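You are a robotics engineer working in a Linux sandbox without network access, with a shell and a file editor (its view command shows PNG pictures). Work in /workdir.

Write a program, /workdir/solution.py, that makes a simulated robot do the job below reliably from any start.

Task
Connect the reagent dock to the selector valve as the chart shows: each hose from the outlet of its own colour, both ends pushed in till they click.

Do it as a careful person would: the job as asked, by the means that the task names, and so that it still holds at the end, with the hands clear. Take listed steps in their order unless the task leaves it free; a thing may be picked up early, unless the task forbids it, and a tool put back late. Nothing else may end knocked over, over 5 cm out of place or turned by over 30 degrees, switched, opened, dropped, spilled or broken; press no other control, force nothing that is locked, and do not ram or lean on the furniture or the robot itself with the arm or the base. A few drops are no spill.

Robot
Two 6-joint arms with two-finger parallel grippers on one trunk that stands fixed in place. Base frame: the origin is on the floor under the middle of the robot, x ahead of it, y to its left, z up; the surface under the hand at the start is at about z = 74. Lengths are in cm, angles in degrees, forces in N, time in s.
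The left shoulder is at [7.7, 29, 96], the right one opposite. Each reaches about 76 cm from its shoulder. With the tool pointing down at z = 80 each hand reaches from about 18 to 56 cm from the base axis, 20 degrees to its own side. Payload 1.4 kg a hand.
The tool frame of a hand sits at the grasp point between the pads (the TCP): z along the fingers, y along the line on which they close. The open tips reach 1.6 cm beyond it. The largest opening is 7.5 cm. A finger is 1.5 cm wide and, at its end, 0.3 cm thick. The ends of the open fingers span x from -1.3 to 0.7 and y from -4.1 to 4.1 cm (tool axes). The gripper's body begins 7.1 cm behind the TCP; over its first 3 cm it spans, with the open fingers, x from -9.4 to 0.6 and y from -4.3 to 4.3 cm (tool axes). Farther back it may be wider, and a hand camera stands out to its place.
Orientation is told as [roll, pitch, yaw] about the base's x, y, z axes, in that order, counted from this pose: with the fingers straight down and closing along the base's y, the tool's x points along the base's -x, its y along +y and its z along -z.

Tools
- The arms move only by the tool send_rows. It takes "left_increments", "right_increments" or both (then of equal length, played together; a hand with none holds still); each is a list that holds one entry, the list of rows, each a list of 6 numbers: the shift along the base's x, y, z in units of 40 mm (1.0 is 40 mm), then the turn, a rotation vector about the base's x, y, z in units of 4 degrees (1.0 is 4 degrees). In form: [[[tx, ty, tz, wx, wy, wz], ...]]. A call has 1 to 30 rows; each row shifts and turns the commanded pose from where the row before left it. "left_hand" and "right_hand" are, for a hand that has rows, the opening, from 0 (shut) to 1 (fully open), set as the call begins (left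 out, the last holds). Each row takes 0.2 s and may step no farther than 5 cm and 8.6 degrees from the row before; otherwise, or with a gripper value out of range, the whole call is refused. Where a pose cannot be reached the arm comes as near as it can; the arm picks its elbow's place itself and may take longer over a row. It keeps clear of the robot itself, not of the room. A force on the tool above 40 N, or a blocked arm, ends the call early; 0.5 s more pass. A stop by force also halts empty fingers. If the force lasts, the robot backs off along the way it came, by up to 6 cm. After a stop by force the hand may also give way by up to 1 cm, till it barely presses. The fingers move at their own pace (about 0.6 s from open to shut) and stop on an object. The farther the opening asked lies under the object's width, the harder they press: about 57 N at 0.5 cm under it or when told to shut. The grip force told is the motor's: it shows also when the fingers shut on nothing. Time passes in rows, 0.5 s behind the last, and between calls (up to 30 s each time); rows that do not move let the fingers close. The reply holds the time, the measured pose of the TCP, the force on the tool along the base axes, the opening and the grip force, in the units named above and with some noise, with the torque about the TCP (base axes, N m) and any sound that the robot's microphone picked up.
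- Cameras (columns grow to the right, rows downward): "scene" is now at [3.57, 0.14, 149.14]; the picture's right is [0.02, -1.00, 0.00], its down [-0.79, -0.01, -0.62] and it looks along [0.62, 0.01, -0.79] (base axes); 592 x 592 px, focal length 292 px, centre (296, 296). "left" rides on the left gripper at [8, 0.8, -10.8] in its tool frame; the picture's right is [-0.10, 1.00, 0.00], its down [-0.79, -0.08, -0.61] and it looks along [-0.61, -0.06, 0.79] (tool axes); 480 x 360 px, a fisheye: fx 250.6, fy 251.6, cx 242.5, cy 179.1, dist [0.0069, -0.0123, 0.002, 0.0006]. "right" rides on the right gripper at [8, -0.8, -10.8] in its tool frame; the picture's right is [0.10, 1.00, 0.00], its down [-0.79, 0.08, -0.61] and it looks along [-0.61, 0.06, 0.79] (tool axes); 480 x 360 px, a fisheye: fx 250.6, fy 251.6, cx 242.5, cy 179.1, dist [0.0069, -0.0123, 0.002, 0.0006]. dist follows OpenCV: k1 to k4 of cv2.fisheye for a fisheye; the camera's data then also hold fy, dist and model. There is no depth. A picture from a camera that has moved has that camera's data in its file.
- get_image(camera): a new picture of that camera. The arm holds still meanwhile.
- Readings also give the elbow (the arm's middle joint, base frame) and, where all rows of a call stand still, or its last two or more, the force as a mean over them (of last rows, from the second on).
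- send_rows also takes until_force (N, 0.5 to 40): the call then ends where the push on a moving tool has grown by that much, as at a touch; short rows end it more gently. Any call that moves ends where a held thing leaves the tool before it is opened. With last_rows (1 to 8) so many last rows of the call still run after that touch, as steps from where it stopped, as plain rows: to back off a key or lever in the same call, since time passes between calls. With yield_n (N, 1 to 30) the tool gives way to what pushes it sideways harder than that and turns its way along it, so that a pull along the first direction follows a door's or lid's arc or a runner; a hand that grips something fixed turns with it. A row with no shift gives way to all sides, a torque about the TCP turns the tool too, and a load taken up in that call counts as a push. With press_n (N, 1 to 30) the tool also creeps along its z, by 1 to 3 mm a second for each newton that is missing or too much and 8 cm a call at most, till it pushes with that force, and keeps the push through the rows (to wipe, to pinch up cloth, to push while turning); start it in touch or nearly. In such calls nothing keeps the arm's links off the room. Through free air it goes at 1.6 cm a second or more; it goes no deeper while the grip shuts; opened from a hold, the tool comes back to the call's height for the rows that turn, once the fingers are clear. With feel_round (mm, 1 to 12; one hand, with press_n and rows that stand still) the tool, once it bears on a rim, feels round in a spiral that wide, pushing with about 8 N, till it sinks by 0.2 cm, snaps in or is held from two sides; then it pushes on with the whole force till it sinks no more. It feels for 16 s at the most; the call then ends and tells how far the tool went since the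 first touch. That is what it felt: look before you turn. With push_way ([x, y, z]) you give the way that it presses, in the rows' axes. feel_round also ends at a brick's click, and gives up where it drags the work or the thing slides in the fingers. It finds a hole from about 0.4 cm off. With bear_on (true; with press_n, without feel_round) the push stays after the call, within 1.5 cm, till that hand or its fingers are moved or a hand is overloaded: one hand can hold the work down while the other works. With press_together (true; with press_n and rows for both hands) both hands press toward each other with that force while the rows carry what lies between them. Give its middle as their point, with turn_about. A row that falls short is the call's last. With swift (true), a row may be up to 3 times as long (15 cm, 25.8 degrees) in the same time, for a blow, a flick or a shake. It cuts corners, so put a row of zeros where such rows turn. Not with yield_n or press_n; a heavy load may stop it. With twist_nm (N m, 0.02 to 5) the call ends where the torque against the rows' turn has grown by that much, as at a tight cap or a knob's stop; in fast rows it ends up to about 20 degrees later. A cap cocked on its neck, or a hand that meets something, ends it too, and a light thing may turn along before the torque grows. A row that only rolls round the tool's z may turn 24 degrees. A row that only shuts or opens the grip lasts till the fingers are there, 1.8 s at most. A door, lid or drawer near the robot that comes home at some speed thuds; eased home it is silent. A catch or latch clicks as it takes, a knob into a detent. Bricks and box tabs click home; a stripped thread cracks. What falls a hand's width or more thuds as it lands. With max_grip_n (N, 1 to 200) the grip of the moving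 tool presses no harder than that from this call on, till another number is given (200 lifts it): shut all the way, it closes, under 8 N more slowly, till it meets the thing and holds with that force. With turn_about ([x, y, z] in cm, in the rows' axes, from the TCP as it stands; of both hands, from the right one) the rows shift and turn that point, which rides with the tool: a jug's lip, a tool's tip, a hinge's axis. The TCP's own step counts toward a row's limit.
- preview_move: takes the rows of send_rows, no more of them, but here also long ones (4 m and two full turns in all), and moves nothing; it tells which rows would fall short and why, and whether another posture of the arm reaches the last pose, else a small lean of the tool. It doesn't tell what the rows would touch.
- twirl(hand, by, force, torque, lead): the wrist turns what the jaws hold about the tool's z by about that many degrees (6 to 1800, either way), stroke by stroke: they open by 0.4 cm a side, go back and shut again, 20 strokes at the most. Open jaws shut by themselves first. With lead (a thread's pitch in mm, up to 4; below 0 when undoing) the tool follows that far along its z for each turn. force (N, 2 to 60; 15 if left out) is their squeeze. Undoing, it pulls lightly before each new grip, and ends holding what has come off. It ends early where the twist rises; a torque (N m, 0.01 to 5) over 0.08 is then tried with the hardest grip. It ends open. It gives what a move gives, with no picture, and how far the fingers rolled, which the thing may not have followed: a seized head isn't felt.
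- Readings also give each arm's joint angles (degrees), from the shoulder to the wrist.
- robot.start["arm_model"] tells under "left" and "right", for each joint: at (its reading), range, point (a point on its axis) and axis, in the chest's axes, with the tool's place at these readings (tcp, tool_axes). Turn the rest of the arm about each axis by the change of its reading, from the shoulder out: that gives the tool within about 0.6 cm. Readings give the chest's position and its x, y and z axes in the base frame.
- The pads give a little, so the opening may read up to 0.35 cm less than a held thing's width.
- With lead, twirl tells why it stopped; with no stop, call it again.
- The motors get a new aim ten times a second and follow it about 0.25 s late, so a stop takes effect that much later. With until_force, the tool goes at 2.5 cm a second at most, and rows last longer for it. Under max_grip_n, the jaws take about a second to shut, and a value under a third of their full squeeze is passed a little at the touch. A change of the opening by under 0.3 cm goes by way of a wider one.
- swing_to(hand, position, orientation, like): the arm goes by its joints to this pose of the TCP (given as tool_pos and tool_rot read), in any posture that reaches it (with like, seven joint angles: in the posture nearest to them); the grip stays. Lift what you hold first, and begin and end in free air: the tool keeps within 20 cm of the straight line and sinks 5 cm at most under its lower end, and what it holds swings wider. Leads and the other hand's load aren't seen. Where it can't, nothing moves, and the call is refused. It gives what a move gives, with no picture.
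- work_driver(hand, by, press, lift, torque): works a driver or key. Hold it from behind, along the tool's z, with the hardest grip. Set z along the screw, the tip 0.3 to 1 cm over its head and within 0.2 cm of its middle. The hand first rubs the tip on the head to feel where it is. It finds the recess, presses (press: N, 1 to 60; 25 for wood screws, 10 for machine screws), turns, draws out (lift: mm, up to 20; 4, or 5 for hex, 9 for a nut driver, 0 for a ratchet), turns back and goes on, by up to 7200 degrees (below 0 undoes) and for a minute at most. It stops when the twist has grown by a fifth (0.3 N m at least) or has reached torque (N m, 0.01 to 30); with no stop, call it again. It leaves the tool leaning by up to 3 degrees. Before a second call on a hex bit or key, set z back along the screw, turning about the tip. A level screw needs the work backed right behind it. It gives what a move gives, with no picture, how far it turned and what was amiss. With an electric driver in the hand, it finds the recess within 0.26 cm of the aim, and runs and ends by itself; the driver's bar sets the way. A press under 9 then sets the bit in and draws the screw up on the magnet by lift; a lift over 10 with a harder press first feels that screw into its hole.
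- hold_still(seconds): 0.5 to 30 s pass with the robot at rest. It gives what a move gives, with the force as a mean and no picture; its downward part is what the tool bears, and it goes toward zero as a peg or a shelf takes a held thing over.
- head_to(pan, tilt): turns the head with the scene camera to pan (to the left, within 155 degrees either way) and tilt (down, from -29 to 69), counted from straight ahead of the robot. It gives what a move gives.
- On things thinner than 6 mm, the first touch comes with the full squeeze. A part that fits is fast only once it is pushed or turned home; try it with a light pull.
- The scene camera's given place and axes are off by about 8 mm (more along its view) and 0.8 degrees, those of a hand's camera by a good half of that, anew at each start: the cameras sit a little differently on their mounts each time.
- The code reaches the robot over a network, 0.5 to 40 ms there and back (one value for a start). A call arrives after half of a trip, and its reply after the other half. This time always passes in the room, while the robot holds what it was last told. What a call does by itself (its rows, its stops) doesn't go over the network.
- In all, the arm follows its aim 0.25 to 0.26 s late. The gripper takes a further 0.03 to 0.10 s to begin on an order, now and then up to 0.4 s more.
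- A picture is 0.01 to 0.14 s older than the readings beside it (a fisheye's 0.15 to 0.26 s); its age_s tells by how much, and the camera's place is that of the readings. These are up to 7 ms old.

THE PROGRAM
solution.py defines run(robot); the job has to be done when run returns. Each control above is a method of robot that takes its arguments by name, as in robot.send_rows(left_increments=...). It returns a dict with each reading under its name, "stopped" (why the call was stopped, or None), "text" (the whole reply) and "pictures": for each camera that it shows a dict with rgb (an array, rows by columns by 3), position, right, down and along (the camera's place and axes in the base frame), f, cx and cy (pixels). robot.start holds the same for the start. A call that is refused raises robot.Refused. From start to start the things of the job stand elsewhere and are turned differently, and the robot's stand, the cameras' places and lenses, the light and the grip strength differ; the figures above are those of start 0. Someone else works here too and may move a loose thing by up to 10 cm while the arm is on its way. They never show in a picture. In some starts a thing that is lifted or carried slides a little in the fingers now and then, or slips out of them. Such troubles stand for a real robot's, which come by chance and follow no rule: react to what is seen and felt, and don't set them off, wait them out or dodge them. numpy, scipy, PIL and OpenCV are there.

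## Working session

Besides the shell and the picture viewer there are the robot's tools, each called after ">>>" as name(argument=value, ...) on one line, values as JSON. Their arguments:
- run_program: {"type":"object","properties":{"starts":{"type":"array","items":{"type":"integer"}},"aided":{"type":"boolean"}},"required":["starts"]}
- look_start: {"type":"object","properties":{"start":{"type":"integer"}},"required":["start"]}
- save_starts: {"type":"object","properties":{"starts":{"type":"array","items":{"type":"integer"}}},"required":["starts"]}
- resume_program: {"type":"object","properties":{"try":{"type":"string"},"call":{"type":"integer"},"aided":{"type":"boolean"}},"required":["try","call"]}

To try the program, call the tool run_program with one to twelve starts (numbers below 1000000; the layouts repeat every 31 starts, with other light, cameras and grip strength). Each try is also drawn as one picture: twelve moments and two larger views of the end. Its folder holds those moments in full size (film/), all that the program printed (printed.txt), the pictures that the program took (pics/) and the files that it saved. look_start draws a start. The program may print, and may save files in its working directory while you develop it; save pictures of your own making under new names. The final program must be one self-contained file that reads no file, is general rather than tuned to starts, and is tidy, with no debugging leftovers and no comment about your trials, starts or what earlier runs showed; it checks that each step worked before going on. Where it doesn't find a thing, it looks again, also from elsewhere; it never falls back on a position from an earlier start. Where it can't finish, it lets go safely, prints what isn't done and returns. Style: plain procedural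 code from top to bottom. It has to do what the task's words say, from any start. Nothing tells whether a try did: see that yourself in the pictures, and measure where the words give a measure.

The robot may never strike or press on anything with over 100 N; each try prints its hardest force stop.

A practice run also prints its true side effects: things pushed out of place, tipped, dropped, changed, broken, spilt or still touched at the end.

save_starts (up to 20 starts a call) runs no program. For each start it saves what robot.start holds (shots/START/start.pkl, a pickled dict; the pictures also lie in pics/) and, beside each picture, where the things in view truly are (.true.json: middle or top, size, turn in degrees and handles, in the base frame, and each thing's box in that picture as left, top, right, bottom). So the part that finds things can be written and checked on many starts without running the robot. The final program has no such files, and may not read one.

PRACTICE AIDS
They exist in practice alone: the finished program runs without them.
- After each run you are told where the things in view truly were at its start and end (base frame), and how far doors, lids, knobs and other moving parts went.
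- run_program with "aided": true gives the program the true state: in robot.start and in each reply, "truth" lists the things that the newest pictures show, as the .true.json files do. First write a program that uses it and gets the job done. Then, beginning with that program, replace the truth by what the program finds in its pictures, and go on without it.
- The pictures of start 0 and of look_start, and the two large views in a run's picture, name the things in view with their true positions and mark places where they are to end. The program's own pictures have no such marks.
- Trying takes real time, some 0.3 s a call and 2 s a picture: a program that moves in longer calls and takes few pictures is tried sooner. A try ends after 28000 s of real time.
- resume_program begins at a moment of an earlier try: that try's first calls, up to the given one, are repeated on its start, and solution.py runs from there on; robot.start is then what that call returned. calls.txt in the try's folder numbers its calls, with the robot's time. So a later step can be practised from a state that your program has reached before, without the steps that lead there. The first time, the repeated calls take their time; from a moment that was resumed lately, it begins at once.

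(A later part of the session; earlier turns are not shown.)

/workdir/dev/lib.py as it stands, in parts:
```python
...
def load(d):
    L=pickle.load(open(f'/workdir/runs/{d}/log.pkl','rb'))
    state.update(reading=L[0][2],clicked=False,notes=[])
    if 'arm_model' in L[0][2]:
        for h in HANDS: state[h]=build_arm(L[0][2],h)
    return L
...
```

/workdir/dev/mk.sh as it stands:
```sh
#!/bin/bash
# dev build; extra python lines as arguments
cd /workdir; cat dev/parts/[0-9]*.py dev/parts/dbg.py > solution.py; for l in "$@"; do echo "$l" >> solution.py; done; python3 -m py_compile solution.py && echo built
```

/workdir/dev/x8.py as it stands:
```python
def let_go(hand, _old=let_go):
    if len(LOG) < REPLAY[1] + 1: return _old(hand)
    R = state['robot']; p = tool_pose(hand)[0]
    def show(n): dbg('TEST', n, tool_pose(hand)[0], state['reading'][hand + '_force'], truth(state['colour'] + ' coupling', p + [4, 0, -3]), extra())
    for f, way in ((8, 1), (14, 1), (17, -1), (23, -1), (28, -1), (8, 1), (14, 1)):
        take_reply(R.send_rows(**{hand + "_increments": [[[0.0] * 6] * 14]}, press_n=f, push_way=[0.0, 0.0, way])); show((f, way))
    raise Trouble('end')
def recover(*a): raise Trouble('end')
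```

```bash
cd /workdir; grep TEST runs/047_start43/dbg.txt | cut -c1-250; python3 - <<'E'
import pickle
L=pickle.load(open('runs/046_start43/log.pkl','rb'))
for i in (438,439,440): print(L[i][2]['text'][-900:],'\n---')
E
```

```text
 441   868  601.3 TEST (8, 1) [53.55 -0.88 83.65] [2.3, 0.2, -7.3] ([54.5, -1.0, 82.9], -158.0, 3) ['heard: pop']
 442   878  604.7 TEST (14, 1) [53.28 -1.17 91.29] [1.0, -0.9, -5.4] ([54.2, -1.2, 90.4], -158.0, 4) []
 443   889  608.0 TEST (17, -1) [53.69 -0.66 87.43] [1.2, 0.5, 3.8] ([54.7, -0.7, 86.8], -158.0, 1) []
 444   901  611.4 TEST (23, -1) [55.21  0.05 82.87] [-4.6, -3.2, 9.9] ([56.3, -0.1, 82.7], -160.0, 6) []
 445   913  614.7 TEST (28, -1) [58.43  1.76 81.94] [-11.6, -8.4, 18.4] ([59.7, 1.5, 82.6], -164.0, 21) []
 446   925  618.0 TEST (8, 1) [57.45  1.53 82.51] [8.4, 5.3, 0.8] ([58.8, 1.3, 82.6], -160.0, 14) []
 447   938  621.4 TEST (14, 1) [54.2  -0.96 83.3 ] [8.8, 5.4, -4.7] ([55.3, -1.2, 82.7], -159.0, 1) []
t: 564.9
left_tool_pos: [26.16, 38.08, 108.09]
left_tool_rot: [0.2, -15.8, 0.1]
left_force: [-0.9, -0.3, -2.6]
left_torque: [0.01, -0.07, 0.06]
left_finger_gap: 2.69
left_finger_force: 0.0
left_joint angles: [-22.0, -11.7, 0.0, 90.7, 86.3, 84.4, -21.1]
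left_elbow: [2.9, 28.61, 122.19]
right_tool_pos: [53.54, -0.97, 82.56]
right_tool_rot: [-4.8, -61.4, 5.2]
right_force: [3.0, 1.6, 5.9]
right_torque: [-0.15, -0.1, -0.03]
right_finger_gap: 1.19
right_finger_force: 54.3
right_joint angles: [39.9, 44.1, 0.0, 99.9, -18.6, 124.5, 19.3]
right_elbow: [21.49, -17.0, 115.02]
right joints allow a turn about the tool's z of: [100.0, -140.0]
chest position: [0.01, -0.0, 95.99]
chest axes: [[1.0, 0.0, 0.0], [0.0, 1.0, 0.0], [0.0, 0.0, 1.0]]
head pan, tilt: [0.0, 52.0] 
---
t: 567.0
left_tool_pos: [26.16, 38.08, 108.09]
left_tool_rot: [0.2, -15.7, 0.1]
left_force: [-0.6, -0.6, -1.8]
left_mean force: [-1.0, -0.99, -1.43]
left_torque: [0.02, -0.04, 0.03]
left_finger_gap: 2.69
left_finger_force: 0.1
left_joint angles: [-22.0, -11.7, 0.0, 90.7, 86.3, 84.4, -21.1]
left_elbow: [2.9, 28.61, 122.19]
right_tool_pos: [53.47, -0.89, 81.71]
right_tool_rot: [-6.2, -61.8, 6.1]
right_force: [-8.1, -2.7, 19.0]
right_mean force: [-7.33, -2.78, 19.03]
right_torque: [0.03, 0.0, 0.04]
right_finger_gap: 1.19
right_finger_force: 53.5
right_joint angles: [40.3, 45.5, 0.0, 100.0, -20.3, 125.7, 19.1]
right_elbow: [21.81, -16.44, 114.69]
right joints allow a turn about the tool's z of: [100.0, -140.0]
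chest position: [-0.03, -0.0, 95.99]
chest axes: [[1.0, 0.0, 0.0005], [0.0, 1.0, 0.0001], [-0.0005, -0.0001, 1.0]]
head pan, tilt: [0.0, 52.0] 
---
]
left_tool_rot: [0.2, -15.8, 0.1]
left_force: [-0.2, -0.2, 0.2]
left_torque: [0.0, 0.02, -0.02]
left_finger_gap: 2.69
left_finger_force: 0.2
left_joint angles: [-21.9, -11.7, 0.0, 90.7, 86.3, 84.4, -21.1]
left_elbow: [2.9, 28.61, 122.19]
right_tool_pos: [53.62, -0.91, 82.16]
right_tool_rot: [-6.6, -62.8, 5.8]
right_force: [-0.9, -0.8, 1.1]
right_torque: [0.13, -0.07, 0.02]
right_finger_gap: 1.19
right_finger_force: 54.2
right_joint angles: [40.4, 45.4, 0.0, 99.9, -20.8, 126.6, 18.9]
right_elbow: [21.93, -16.46, 114.45]
right joints allow a turn about the tool's z of: [100.0, -140.0]
chest position: [-0.01, -0.0, 95.99]
chest axes: [[1.0, 0.0, 0.0002], [0.0, 1.0, 0.0], [-0.0002, 0.0, 1.0]]
head pan, tilt: [0.0, 52.0]
heard: snap
stopped in row 2 (right hand): the force on the tool changed by as much as was asked; the commanded pose now lies on the row's line, as far along as the tool got 
---
```

```bash
cd /workdir; python3 - <<'E'
import pickle,glob,collections
C=collections.Counter()
for d in sorted(glob.glob('runs/0[2-4]*_start*')):
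    try: L=pickle.load(open(d+'/log.pkl','rb'))
    except Exception as e: continue
    for i,l in enumerate(L):
        for h in l[2].get('text','').split('\n'):
            if h.startswith('heard'):
                C[h]+=1
                if h!='heard: snap': print(d[5:],i,h,end=' | ')
print(C)
E
sed -i 's/for f, way in .*:/for f, way in ((17, -1), (23, -1), (28, -1), (2, 1), (4, 1), (6, 1), (8, 1)):/; s/\] \* 14\]/] * 8]/' dev/x8.py; dev/mk.sh "REPLAY=('runs/046_start43',440)" "$(cat dev/x8.py)"
```

```text
022_start18 309 heard: thud | 022_start18 312 heard: thud | 037_start20 27 heard: thud | 042_start26 171 heard: thud | 047_start43 441 heard: pop | Counter({'heard: snap': 641, 'heard: thud': 4, 'heard: pop': 1})
built
```

>>> resume_program(try="046_start43", call=440, aided=true)

```text
start 43: the program ran to its end; ended at 612 s after 8 calls; force stops 1, the hardest at 40 N; side effects: line red hose b is still touched; line orange hose is still touched; picture: runs/048_start43/film.png
truly, at the start (base frame, cm): blue hose middle [30.3, -3.4, 74.3]; blue coupling middle [31.7, 23.9, 74.7], turned -2.0 degrees; blue coupling middle [29.4, -30.6, 74.6], turned -2.0 degrees; green hose middle [47.6, -1.6, 74.3]; green coupling middle [44.8, 25.4, 74.7], turned 8.0 degrees; green coupling middle [51.2, -28.5, 74.6], turned 5.0 degrees; red hose middle [35.6, 13.1, 74.3]; red coupling middle [40.4, 39.9, 74.7], turned -9.0 degrees; red coupling middle [31.3, -13.8, 74.6], turned -10.0 degrees; purple hose middle [47.4, -0.3, 74.3]; purple coupling middle [48.5, 27.0, 74.7], turned 0.0 degrees; purple coupling middle [46.8, -27.5, 74.6], turned 2.0 degrees; orange hose middle [36.5, 0.0, 74.3]; orange coupling middle [39.3, 27.1, 74.7],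 turned -5.0 degrees; orange coupling middle [34.1, -27.1, 74.6], turned -5.0 degrees; head block middle [35.0, 57.6, 74.7], turned -90.0 degrees
truly, at the end (base frame, cm): blue hose middle [30.4, -3.4, 74.3]; blue coupling middle [31.8, 23.9, 74.7], turned -1.0 degrees; blue coupling middle [29.4, -30.6, 74.6], turned -2.0 degrees; green hose middle [59.4, 6.3, 88.5]; green coupling middle [54.6, 24.7, 81.4], turned -158.0 degrees; green coupling middle [54.3, -13.7, 81.4], turned -158.0 degrees; red hose middle [52.0, 7.3, 81.3]; red coupling middle [54.4, 19.5, 81.4], turned 158.0 degrees; red coupling middle [54.6, -1.0, 81.5], turned -161.0 degrees; purple hose middle [54.0, -2.2, 84.0]; purple coupling middle [54.2, 14.3, 81.4], turned 157.0 degrees; purple coupling middle [54.2, -17.9, 81.4], turned 166.0 degrees; orange hose middle [53.5, -4.7, 82.2]; orange coupling middle [54.0, 9.1, 81.4], turned 160.0 degrees; orange coupling middle [54.3, -9.5, 81.4], turned -158.0 degrees; selector valve middle [65.8, -9.6, 78.2], turned -91.0 degrees
Trying again: end
Giving up: end
Not done: the blue hose is not in the dock.
Not done: the blue hose is not in the valve.
```

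```bash
cd /workdir; grep TEST runs/048_start43/dbg.txt | cut -c1-250
```

```text
 441    83  600.1 TEST (17, -1) [53.81 -0.76 81.87] [-13.7, -5.9, 13.9] ([54.6, -0.9, 81.5], -160.0, 4) []
 442    88  602.3 TEST (23, -1) [54.17 -0.71 81.47] [-25.1, -10.0, 22.6] ([54.8, -0.9, 81.4], -162.0, 9) []
 443    92  603.6 TEST (28, -1) [54.12 -0.7  81.7 ] [-1.1, -0.4, 1.0] ([54.8, -0.9, 81.4], -163.0, 9) ['stops so far: 1, the hardest at 40 N', 'stopped in row 5 (right hand): the force on the tool passed its limit at 40 N (the readings are from after
 444    96  605.8 TEST (2, 1) [54.11 -0.78 81.9 ] [4.9, 2.9, -8.0] ([54.8, -0.9, 81.4], -163.0, 9) ['stops so far: 1, the hardest at 40 N']
 445   102  607.9 TEST (4, 1) [53.94 -0.66 82.02] [7.9, 5.5, -11.2] ([54.7, -0.9, 81.4], -162.0, 8) ['stops so far: 1, the hardest at 40 N']
 446   109  610.0 TEST (6, 1) [53.86 -0.64 82.09] [10.4, 5.3, -14.8] ([54.7, -0.9, 81.5], -161.0, 7) ['stops so far: 1, the hardest at 40 N']
 447   115  612.2 TEST (8, 1) [53.71 -0.74 82.19] [10.5, 4.9, -15.3] ([54.6, -1.0, 81.5], -161.0, 6) ['stops so far: 1, the hardest at 40 N']
```

```bash
cd /workdir; python3 - <<'E'
import pickle
L=pickle.load(open('runs/045_start69/log.pkl','rb'))
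for i,l in enumerate(L):
    s=l[2].get('stopped')
    if s and 'as much as was asked' not in s: print(i,l[0],{k:v for k,v in l[1].items() if 'incr' not in k},s)
E
grep -E "swing|set down|UNDER|gap 4" runs/046_start52/dbg.txt | cut -c1-170 | tail -22; grep -hE "set down" runs/04[56]*/dbg.txt | cut -c1-170
```

```text
691 send_rows {'press_n': 28.0, 'push_way': [0.0, 0.0, -1.0]} stopped in row 8 (right hand): the force on the tool passed its limit at 40 N (the readings are from after the stop); the commanded pose is now the measured one
  10    22   10.0 UNDER 2.4
  35    68   46.2   gap 4.36
  36    70   46.2     swing 0.0 0.0 0.0 [0. 0. 0.] [-3.9, 0.2, 11.0] 4.36 [([52.3, 23.6, 77.3], -88.0, 0)]
  37    71   47.3     swing 5.0 0.25 0.0 [0.09 0.   0.19] [-10.8, -0.6, -7.8] 4.36 [([52.3, 23.6, 77.3], -88.0, 0)]
  38    73   48.0     swing 10.0 0.5 0.0 [0.16 0.01 0.28] [-9.4, -1.0, -12.3] 4.36 [([52.3, 23.6, 77.3], -88.0, 0)]
  39    74   48.7     swing 15.0 0.75 0.0 [ 0.24 -0.04  0.37] [-8.8, -1.6, -17.6] 4.36 [([52.3, 23.6, 77.4], -88.0, 0)]
  40    75   49.4     swing 15.8 1.0 0.0 [ 0.27 -0.07  0.49] [-8.1, -1.9, -18.9] 4.36 [([52.3, 23.6, 77.4], -88.0, 0)]
  41    76   50.1     swing 16.6 1.25 0.0 [ 0.29 -0.1   0.59] [-6.2, -0.3, -19.2] 4.36 [([52.3, 23.6, 77.4], -88.0, 0)]
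  42    78   50.8     swing 17.4 1.5 0.0 [ 0.32 -0.09  0.69] [-5.3, -0.2, -19.1] 4.36 [([52.3, 23.6, 77.5], -88.0, 1)]
  43    79   51.5     swing 18.2 1.75 0.0 [ 0.32 -0.13  0.76] [-3.2, 1.0, -20.1] 4.36 [([52.3, 23.6, 77.5], -88.0, 1)]
  44    81   52.2     swing 19.0 2.0 0.0 [ 0.36 -0.18  0.96] [-2.4, 0.8, -21.5] 4.36 [([52.3, 23.5, 77.6], -88.0, 1)]
  45    82   53.1     swing 19.8 2.25 0.0 [ 0.35 -0.26  1.25] [-0.3, 0.8, -22.7] 4.36 [([52.3, 23.5, 77.8], -88.0, 2)]
  46    83   53.8     swing 16.01 1.8 1.5 [ 0.52 -0.15  1.33] [-14.1, -3.3, -17.2] 4.37 [([52.4, 23.5, 77.9], -88.0, 2)]
  47    84   54.5     swing 16.76 1.8 3.0 [ 0.93 -0.29  1.83] [-15.5, -3.5, -17.2] 4.37 [([52.6, 23.4, 78.1], -89.0, 3)]
  48    85   55.2     swing 16.41 1.8 4.5 [ 1.55 -0.34  1.98] [-15.8, -3.9, -16.6] 4.36 [([53.0, 23.4, 78.2], -91.0, 4)]
  49    87   55.9     swing 15.72 1.8 6.0 [ 2.06 -0.41  2.05] [-15.4, -2.9, -15.3] 4.36 [([53.3, 23.4, 78.2], -92.0, 4)]
  50    88   56.8     swing 14.89 1.8 7.5 [ 2.59 -0.47  2.02] [-15.3, -3.2, -15.3] 4.36 [([53.6, 23.3, 78.2], -94.0, 4)]
  51    89   57.5     swing 14.12 1.8 9.0 [ 3.2  -0.57  1.88] [-16.9, -2.6, -14.7] 4.36 [([53.9, 23.2, 78.1], -95.0, 4)]
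  52    90   58.2     swing 13.66 1.8 10.5 [ 3.61 -0.66  1.82] [-16.1, -3.6, -13.8] 4.36 [([54.1, 23.2, 78.1], -96.0, 3)]
  53    91   59.0     swing 13.33 1.8 12.0 [ 4.21 -0.78  1.68] [-16.9, -2.9, -14.3] 4.36 [([54.5, 23.1, 78.0], -98.0, 3)]
  54    95   61.9     set down [ 3.96 -0.62  0.36] [6.9, 2.1, 4.6] 4.36 [([54.4, 23.3, 77.3], -97.0, 0)]
  63    97   76.5     set down [ 4.94 -0.65  0.43] [0.8, 1.7, 1.0] 4.36 [([56.2, 29.3, 77.3], -98.0, 0)]
  59    98   71.1     set down [ 4.29 -0.09  0.38] [7.8, 3.6, 2.9] 4.36 [([53.9, 30.8, 77.3], -100.0, 0)]
  56    82   66.0     set down [ 4.35 -0.85  0.39] [7.1, 1.6, 5.3] 4.36 [([55.5, 24.5, 77.3], -95.0, 0)]
  54    95   61.9     set down [ 3.96 -0.62  0.36] [6.9, 2.1, 4.6] 4.36 [([54.4, 23.3, 77.3], -97.0, 0)]
```

```bash
cd /workdir; ls; ls dev dev/parts; cat dev/mk.sh; wc -l dev/parts/*; cat dev/ed.py
```

```text
__pycache__
dev
pics
runs
shots
solution.py
start0
v
dev:
base0.py
cam.py
col.py
drag.py
e1.py
e2.py
e3.py
e4.py
e5.py
ed.py
ehead.py
feel.py
feels.pkl
first.pkl
gp.py
kin.py
lag.py
lay.py
lay2.py
lib.py
mk.sh
mont.py
oldfit.sh
parts
parts_v1
parts_v2
parts_v3
parts_v4
pk.py
reach.py
rp.py
rp2.py
s2.py
sm.sh
t1.py
t10.py
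t11.py
t12.py
t13.py
t14.py
t15.py
t16.py
t17.py
t18.py
t19.py
t2.py
t20.py
t21.py
t22.py
t23.py
t24.py
t3.py
t4.py
t5.py
t6.py
t7.py
t8.py
t9.py
tr.py
x1.py
x2.py
x3.py
x4.py
x5.py
x6.py
x7.py
x8.py
zs.py

dev/parts:
10_arm.py
20_see.py
30_plan.py
40_act.py
dbg.py
#!/bin/bash
# dev build; extra python lines as arguments
cd /workdir; cat dev/parts/[0-9]*.py dev/parts/dbg.py > solution.py; for l in "$@"; do echo "$l" >> solution.py; done; python3 -m py_compile solution.py && echo built
  289 dev/parts/10_arm.py
  399 dev/parts/20_see.py
  232 dev/parts/30_plan.py
  562 dev/parts/40_act.py
   30 dev/parts/dbg.py
 1512 total
import re
def sub(f,a,b):
    s=open(f).read(); assert s.count(a)==1,(f,a,s.count(a)); open(f,'w').write(s.replace(a,b))
def repl(f,name,new):
    s=open(f).read(); m=re.search(r'^def %s\(.*?(?=^\n\n(?:def |# -)|\Z)'%name,s,re.S|re.M); assert m,name
    open(f,'w').write(s[:m.start()]+new.lstrip('\n')+s[m.end():])
A,S,P,C=['/workdir/dev/parts/%s.py'%n for n in ('10_arm','20_see','30_plan','40_act')]
```

```bash
cd /workdir; cat dev/parts/10_arm.py; cat dev/parts/dbg.py
```

```text
from itertools import permutations

import cv2
import numpy as np
from scipy.ndimage import find_objects, label, map_coordinates
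from scipy.optimize import least_squares, linear_sum_assignment
from scipy.spatial.transform import Rotation

# Lengths are in cm, angles in degrees, forces in N.
UP = np.array([0.0, 0.0, 1.0])
HANDS = ("left", "right")
SIDE = {"left": 1.0, "right": -1.0}
JOINTS = [0, 1, 3, 4, 5, 6]                                   # the joints that move
STIFFNESS = np.array([80.0, 80.0, 80.0, 10.0, 10.0, 10.0])    # N m per radian
DEAD_BAND = np.array([0.3, 1.4, 1.0, 1.25, 0.85, 0.85])        # how far friction makes a joint trail

TABLE = 74.0
TOP = 80.2                                                    # the top of the dock and of the valve
COLOURS = {"blue": (220, 22, 0.45), "green": (136, 35, 0.32), "red": (1, 11, 0.55),    # hue, its tolerance,
           "purple": (262, 22, 0.28), "orange": (24, 11, 0.5)}                         # vividness
DEVICES = {"dock": dict(pitch=5.3, radius=1.58, front=2.8, depth=13.5, width=28.0),
           "valve": dict(pitch=4.3, radius=1.32, front=2.8, depth=28.0, width=23.0)}
RADIUS, BODY, NOSE = 0.7, 3.0, 1.2                            # a coupling's coloured body and its metal nose
SEEN_RADIUS, SEEN_BODY = 0.68, 2.9                            # how large its colour shows in a picture
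NECK = 2.8                                                    # how far behind its middle the hose leaves its collar
FINGERTIP = np.array([0.7, 0.0, 1.6])                         # the fingers' corner that the camera sees (tool axes)
HOSE_REACH = 45.0                                             # how far from its port a free end can lie
PARK_PITCH = -15.0
CARTRIDGE = 4.36                                              # the width of a cartridge in the dock
TRIES = 16                                                    # the most steps spent on one hose
GRIP_TILT = 27.0                                              # the fingers point this far toward a held nose
CLEAR = 91.0                                                  # the height at which a hand passes over everything
PARK = {"left": np.array([26.0, 38.0, 108.0]), "right": np.array([26.0, -32.0, 108.0])}

state = {}


class Trouble(Exception):
    """A step did not work and has to be tried anew."""


# ---------------------------------------------------------------- geometry

def unit(v):
    v = np.asarray(v, float)
    return v / (np.linalg.norm(v, axis=-1, keepdims=True) + 1e-12)


def turn(vector):
    return cv2.Rodrigues(np.radians(np.asarray(vector, float)))[0]


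def turn_vector(matrix):
    return Rotation.from_matrix(matrix).as_rotvec(degrees=True)


def tool_axes(roll, pitch, yaw):
    return turn([0, 0, yaw]) @ turn([0, pitch, 0]) @ turn([roll, 0, 0]) @ np.diag([-1.0, 1.0, -1.0])


def level(heading):
    return np.array([np.cos(np.radians(heading)), np.sin(np.radians(heading)), 0.0])


def heading_of(v):
    return float(np.degrees(np.arctan2(v[1], v[0])))


def wrap(angle):
    return (angle + 180.0) % 360.0 - 180.0


# ---------------------------------------------------------------- the arms

def build_arm(start, hand):
    model = start["arm_model"][hand]
    chest = np.array(start["chest position"], float)
    u, _, vt = np.linalg.svd(np.array(model["tool_axes"], float).T)
    arm = {key: np.array(model[key], float)[JOINTS] for key in ("at", "range", "point", "axis")}
    arm.update(point=arm["point"] + chest, axis=unit(arm["axis"]), tcp=np.array(model["tcp"]) + chest,
               axes=u @ vt, aim=arm["at"].copy(), band=np.array([DEAD_BAND, DEAD_BAND]), camera_shift=np.zeros(3),
               port_miss=np.array([-0.3, 0.0]), plugged=0)
    return arm


def forward(hand, q):
    """The tool's place, its axes and the Jacobian (cm and radians, per radian) at these joint angles."""
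    arm = state[hand]
    axes, shift, points, pivots = np.eye(3), np.zeros(3), [], []
    for point, axis, angle in zip(arm["point"], arm["axis"], q - arm["at"]):
        points.append(axes @ point + shift)
        pivots.append(axes @ axis)
        step = turn(axis * angle)
        shift, axes = axes @ (point - step @ point) + shift, axes @ step
    place = axes @ arm["tcp"] + shift
    pivots = np.array(pivots)
    return place, axes @ arm["axes"], np.vstack([np.cross(pivots, place - np.array(points)).T, pivots.T])


def inverse(hand, place, axes, seed=None, margin=0.0, lever=20.0):
    """Joint angles for a tool pose, and by how much they miss it; a turn counts as its way at the lever's end."""
    arm = state[hand]
    low, high = arm["range"][:, 0] + margin, arm["range"][:, 1] - margin
    q = np.clip(arm["at"] if seed is None else seed, low, high)
    weight = np.array([1.0, 1.0, 1.0, lever, lever, lever])
    best, least = q, np.inf
    for _ in range(40):
        now, now_axes, jacobian = forward(hand, q)
        error = np.r_[place - now, np.radians(turn_vector(axes @ now_axes.T))] * weight
        miss = float(np.linalg.norm(error))
        if miss < least:
            best, least = q, miss
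        jacobian = jacobian * weight[:, None]
        descent = jacobian.T @ error
        jacobian[:, ((q <= low) & (descent < 0)) | ((q >= high) & (descent > 0))] = 0.0
        step = np.degrees(np.linalg.solve(jacobian.T @ jacobian + (0.5 + 2.0 * miss) * np.eye(6), jacobian.T @ error))
        if miss < 1e-3 or np.abs(step).max() < 1e-3:
            break
        q = np.clip(q + step * min(1.0, 25.0 / np.abs(step).max()), low, high)
    return best, least


def nearest(hand, place, axes, seed):
    """Joint angles for a tool pose; where it is out of reach, its place counts for more than its axes."""
    q, miss = inverse(hand, place, axes, seed, 1.0)
    return q if miss < 0.2 else inverse(hand, place, axes, q, 1.0, 4.0)[0]


def tool_pose(hand):
    return np.array(state["reading"][hand + "_tool_pos"], float), tool_axes(*state["reading"][hand + "_tool_rot"])


def joints(hand):
    return np.array(state["reading"][hand + "_joint angles"], float)[JOINTS]


def posture(hand):
    """The joint angles at which the arm's model has the tool where it is read."""
    return inverse(hand, *tool_pose(hand), joints(hand))[0]


def gap(hand):
    return state["reading"][hand + "_finger_gap"]


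def take_reply(reply):
    state["reading"] = reply
    heard = [line for line in reply["text"].lower().splitlines() if line.startswith("heard")]
    state["clicked"] |= any("snap" in line or "click" in line for line in heard)
    return reply


def rows_through(hand, aims):
    """Rows that lead the commanded pose through these joint angles."""
    rows = []
    place, axes, _ = forward(hand, state[hand]["aim"])
    for q in aims:
        next_place, next_axes, _ = forward(hand, q)
        shift, spin = next_place - place, turn_vector(next_axes @ axes.T)
        count = int(np.ceil(max(np.linalg.norm(shift) / 4.9, np.linalg.norm(spin) / 8.5, 1e-6)))
        rows += [[float(v) for v in np.r_[shift, spin] / 4.0 / count]] * count
        place, axes = next_place, next_axes
    return rows


def play(paths, rest=0, **options):
    """Leads one hand or both through lists of joint aims, then rests for so many rows."""
    rows = {hand: rows_through(hand, aims) for hand, aims in paths.items()}
    count = max(len(r) for r in rows.values()) + rest
    for first in range(0, count, 30):
        chunk = {hand + "_increments": [(r + [[0.0] * 6] * (count - len(r)))[first:first + 30]]
                 for hand, r in rows.items()}
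        reply = take_reply(state["robot"].send_rows(**chunk, **options))
        if reply["stopped"]:
            for hand in paths:
                state[hand]["aim"] = posture(hand)
            raise Trouble("the arm was stopped: " + reply["stopped"])
    for hand, aims in paths.items():
        if len(aims):
            state[hand]["aim"] = np.array(aims[-1])


def line_to(hand, place, axes, seed, step=4.0):
    """Joint angles along a straight line from the pose at the seed angles."""
    start, start_axes, _ = forward(hand, seed)
    spin = turn_vector(axes @ start_axes.T)
    count = int(np.ceil(max(np.linalg.norm(place - start) / step, np.linalg.norm(spin) / 8.0, 1e-6)))
    path = []
    for part in np.arange(1, count + 1) / count:
        seed = nearest(hand, start + part * (place - start), turn(spin * part) @ start_axes, seed)
        path.append(seed)
    return path


def with_lead(hand, start, path):
    """Adds to each joint angle the lead that friction will take off it."""
    arm = state[hand]
    aims = []
    for before, q in zip([start] + path[:-1], path):
        way = np.clip((q - before) / 0.12, -1.0, 1.0)
        aim = q + way * np.where(way > 0, arm["band"][0], arm["band"][1])
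        aims.append(np.clip(aim, arm["range"][:, 0] + 0.3, arm["range"][:, 1] - 0.3))
    return aims


def go(hand, place, axes, step=4.0, rest=2, free=True, **options):
    """Moves the tool along a straight line; in free air the end's miss teaches the joints' friction."""
    arm = state[hand]
    start = posture(hand)
    path = line_to(hand, place, axes, start, step)
    play({hand: with_lead(hand, start, path)}, rest, **options)
    if free and rest >= 2:
        now = posture(hand)
        last = path[-1] - ([start] + path)[-2]
        for j in np.nonzero(np.abs(last) > 0.12)[0]:
            way = 0 if last[j] > 0 else 1
            short = (path[-1][j] - now[j]) * np.sign(last[j])
            arm["band"][way, j] = np.clip(arm["band"][way, j] + 0.7 * short, 0.2 * DEAD_BAND[j], 2.0 * DEAD_BAND[j])


def settle(hand, place, axes, within=0.15, step=4.0):
    """Moves the tool to a pose, corrects once if it missed, and rests long enough for a sharp picture."""
    go(hand, place, axes, step, rest=3)
    if np.linalg.norm(tool_pose(hand)[0] - place) > within:
        go(hand, place, axes, step, rest=3)


def sweep_to(hand, place, axes, **options):
    """Moves through free air by the joints, which keeps them within their ranges while the tool turns far."""
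    start = posture(hand)
    end = nearest(hand, place, axes, None)
    from_place = forward(hand, start)[0]
    count = int(np.ceil(max(np.linalg.norm(place - from_place) / 3.5, np.abs(end - start).max() / 6.0, 1e-6)))
    path = []
    for part in np.arange(1, count + 1) / count:
        q = start + part * (end - start)
        at, at_axes, _ = forward(hand, q)
        sag = from_place[2] + part * (place[2] - from_place[2]) - at[2]
        path.append(nearest(hand, at + sag * UP, at_axes, q) if sag > 0.5 else q)
    places = np.array([forward(hand, q)[0] for q in path])
    if np.linalg.norm(places[-1] - place) > 2.0 or places[:, 2].min() < min(from_place[2], place[2]) - 1.5:
        raise Trouble("the %s arm has no free way to its next pose" % hand)
    play({hand: with_lead(hand, start, path)}, **options)


def push_lead(hand, q, force, at):
    """How far the soft joints must be led on for the tool to push with this force at this point (tool axes)."""
    _, axes, jacobian = forward(hand, q)
    return np.degrees(jacobian.T @ np.r_[force, np.cross(axes @ at, force)] / 100.0 / STIFFNESS)


def touch_down(hand, place, axes, out):
    """Lowers the tool to a place that should lie just under the table's top, and on till it meets something."""
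    height = (tool_pose(hand)[0] - place) @ out
    borne, lead = None, np.zeros(3)
    for above in [*np.arange(0.7, height - 0.4, 1.0)[::-1], 0.0, -0.4, -0.8, -1.2]:
        go(hand, place + lead + above * out, axes, step=0.6, rest=1, free=False)
        force = state["reading"][hand + "_force"][2]
        off = tool_pose(hand)[0] - place - above * out
        held_up, astray = off @ out, off - (off @ out) * out
        dbg('    down', above, held_up, astray, state['reading'][hand + '_force'])  # DBG
        if held_up + (force - (force if borne is None else borne)) / 25.0 > (0.35 if above <= 0 else 1.0):
            return
        borne = force if borne is None else borne
        lead = lead - np.clip(np.linalg.norm(astray) - 0.2, 0.0, 0.6) * unit(astray)


def park(hand):
    """Takes the hand out of the scene camera's view; this also renews the knowledge of its commanded pose."""
    place, axes = PARK[hand], tool_axes(0, PARK_PITCH, 0)
    for _ in range(3):
        now, now_axes = tool_pose(hand)
        try:
            if now[2] < CLEAR:
                go(hand, now + (CLEAR - now[2]) * UP, now_axes, rest=0)
            sweep_to(hand, place - UP, axes, rest=1)
            break
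        except Trouble as trouble:
            print("On the way aside:", trouble)
            dbg('TROUBLE park', trouble)  # DBG
            go(hand, tool_pose(hand)[0] + 2.0 * UP - 2.0 * now_axes[:, 2], now_axes, **{hand + "_hand": 0.7})
    aim, _ = inverse(hand, place, axes)
    try:
        take_reply(state["robot"].swing_to(hand=hand, position=place.tolist(), orientation=[0.0, PARK_PITCH, 0.0],
                                           like=np.insert(aim, 2, 0.0).round(1).tolist()))
        state[hand]["aim"] = aim
    except state["robot"].Refused:
        dbg('  swing refused')  # DBG
        sweep_to(hand, place, axes, rest=2)

import pickle as _pk, time as _tm, os as _os
LOG = []
REPLAY = None
_T0 = _tm.time()
def dbg(*a):
    with open('dbg.txt', 'a') as f:
        with np.printoptions(precision=2, suppress=True, linewidth=250):
            print('%4d %5.0f %6.1f' % (len(LOG)-1, _tm.time()-_T0, state.get('reading', {}).get('t', 0)), *[round(float(x),2) if isinstance(x,(float,np.floating)) else x for x in a], file=f)
class Spy:
    def __init__(s, robot):
        s.r = robot; s.Refused = robot.Refused; s.old = []
        if REPLAY: s.old = _pk.load(open('/workdir/%s/log.pkl' % REPLAY[0], 'rb'))[:REPLAY[1]+1]
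        s.start = s.old[0][2] if s.old else robot.start
        LOG.append(('start', {}, s.start)); s.truth = s.start.get('truth', [])
    def __getattr__(s, name):
        def call(**kw):
            if len(LOG) < len(s.old):
                n, kw, r = s.old[len(LOG)]
                assert n == name, (n, name, len(LOG))
            else:
                r = getattr(s.r, name)(**kw)
            LOG.append((name, kw, r)); s.truth = r.get('truth', [])
            return r
        return call
def truth(name, near):
    ts = sorted([t for t in state['robot'].truth if t['name']==name], key=lambda t: np.linalg.norm(np.array(t['centre'])-near))
    return (ts[0]['centre'], ts[0]['yaw'], ts[0]['tilt']) if ts else None
def dump(): _pk.dump(LOG, open('log.pkl', 'wb'))
def extra(): return [l for l in state['reading']['text'].split('\n') if not l.startswith(('left_','right_','left j','right j','chest','head','t:'))]
```

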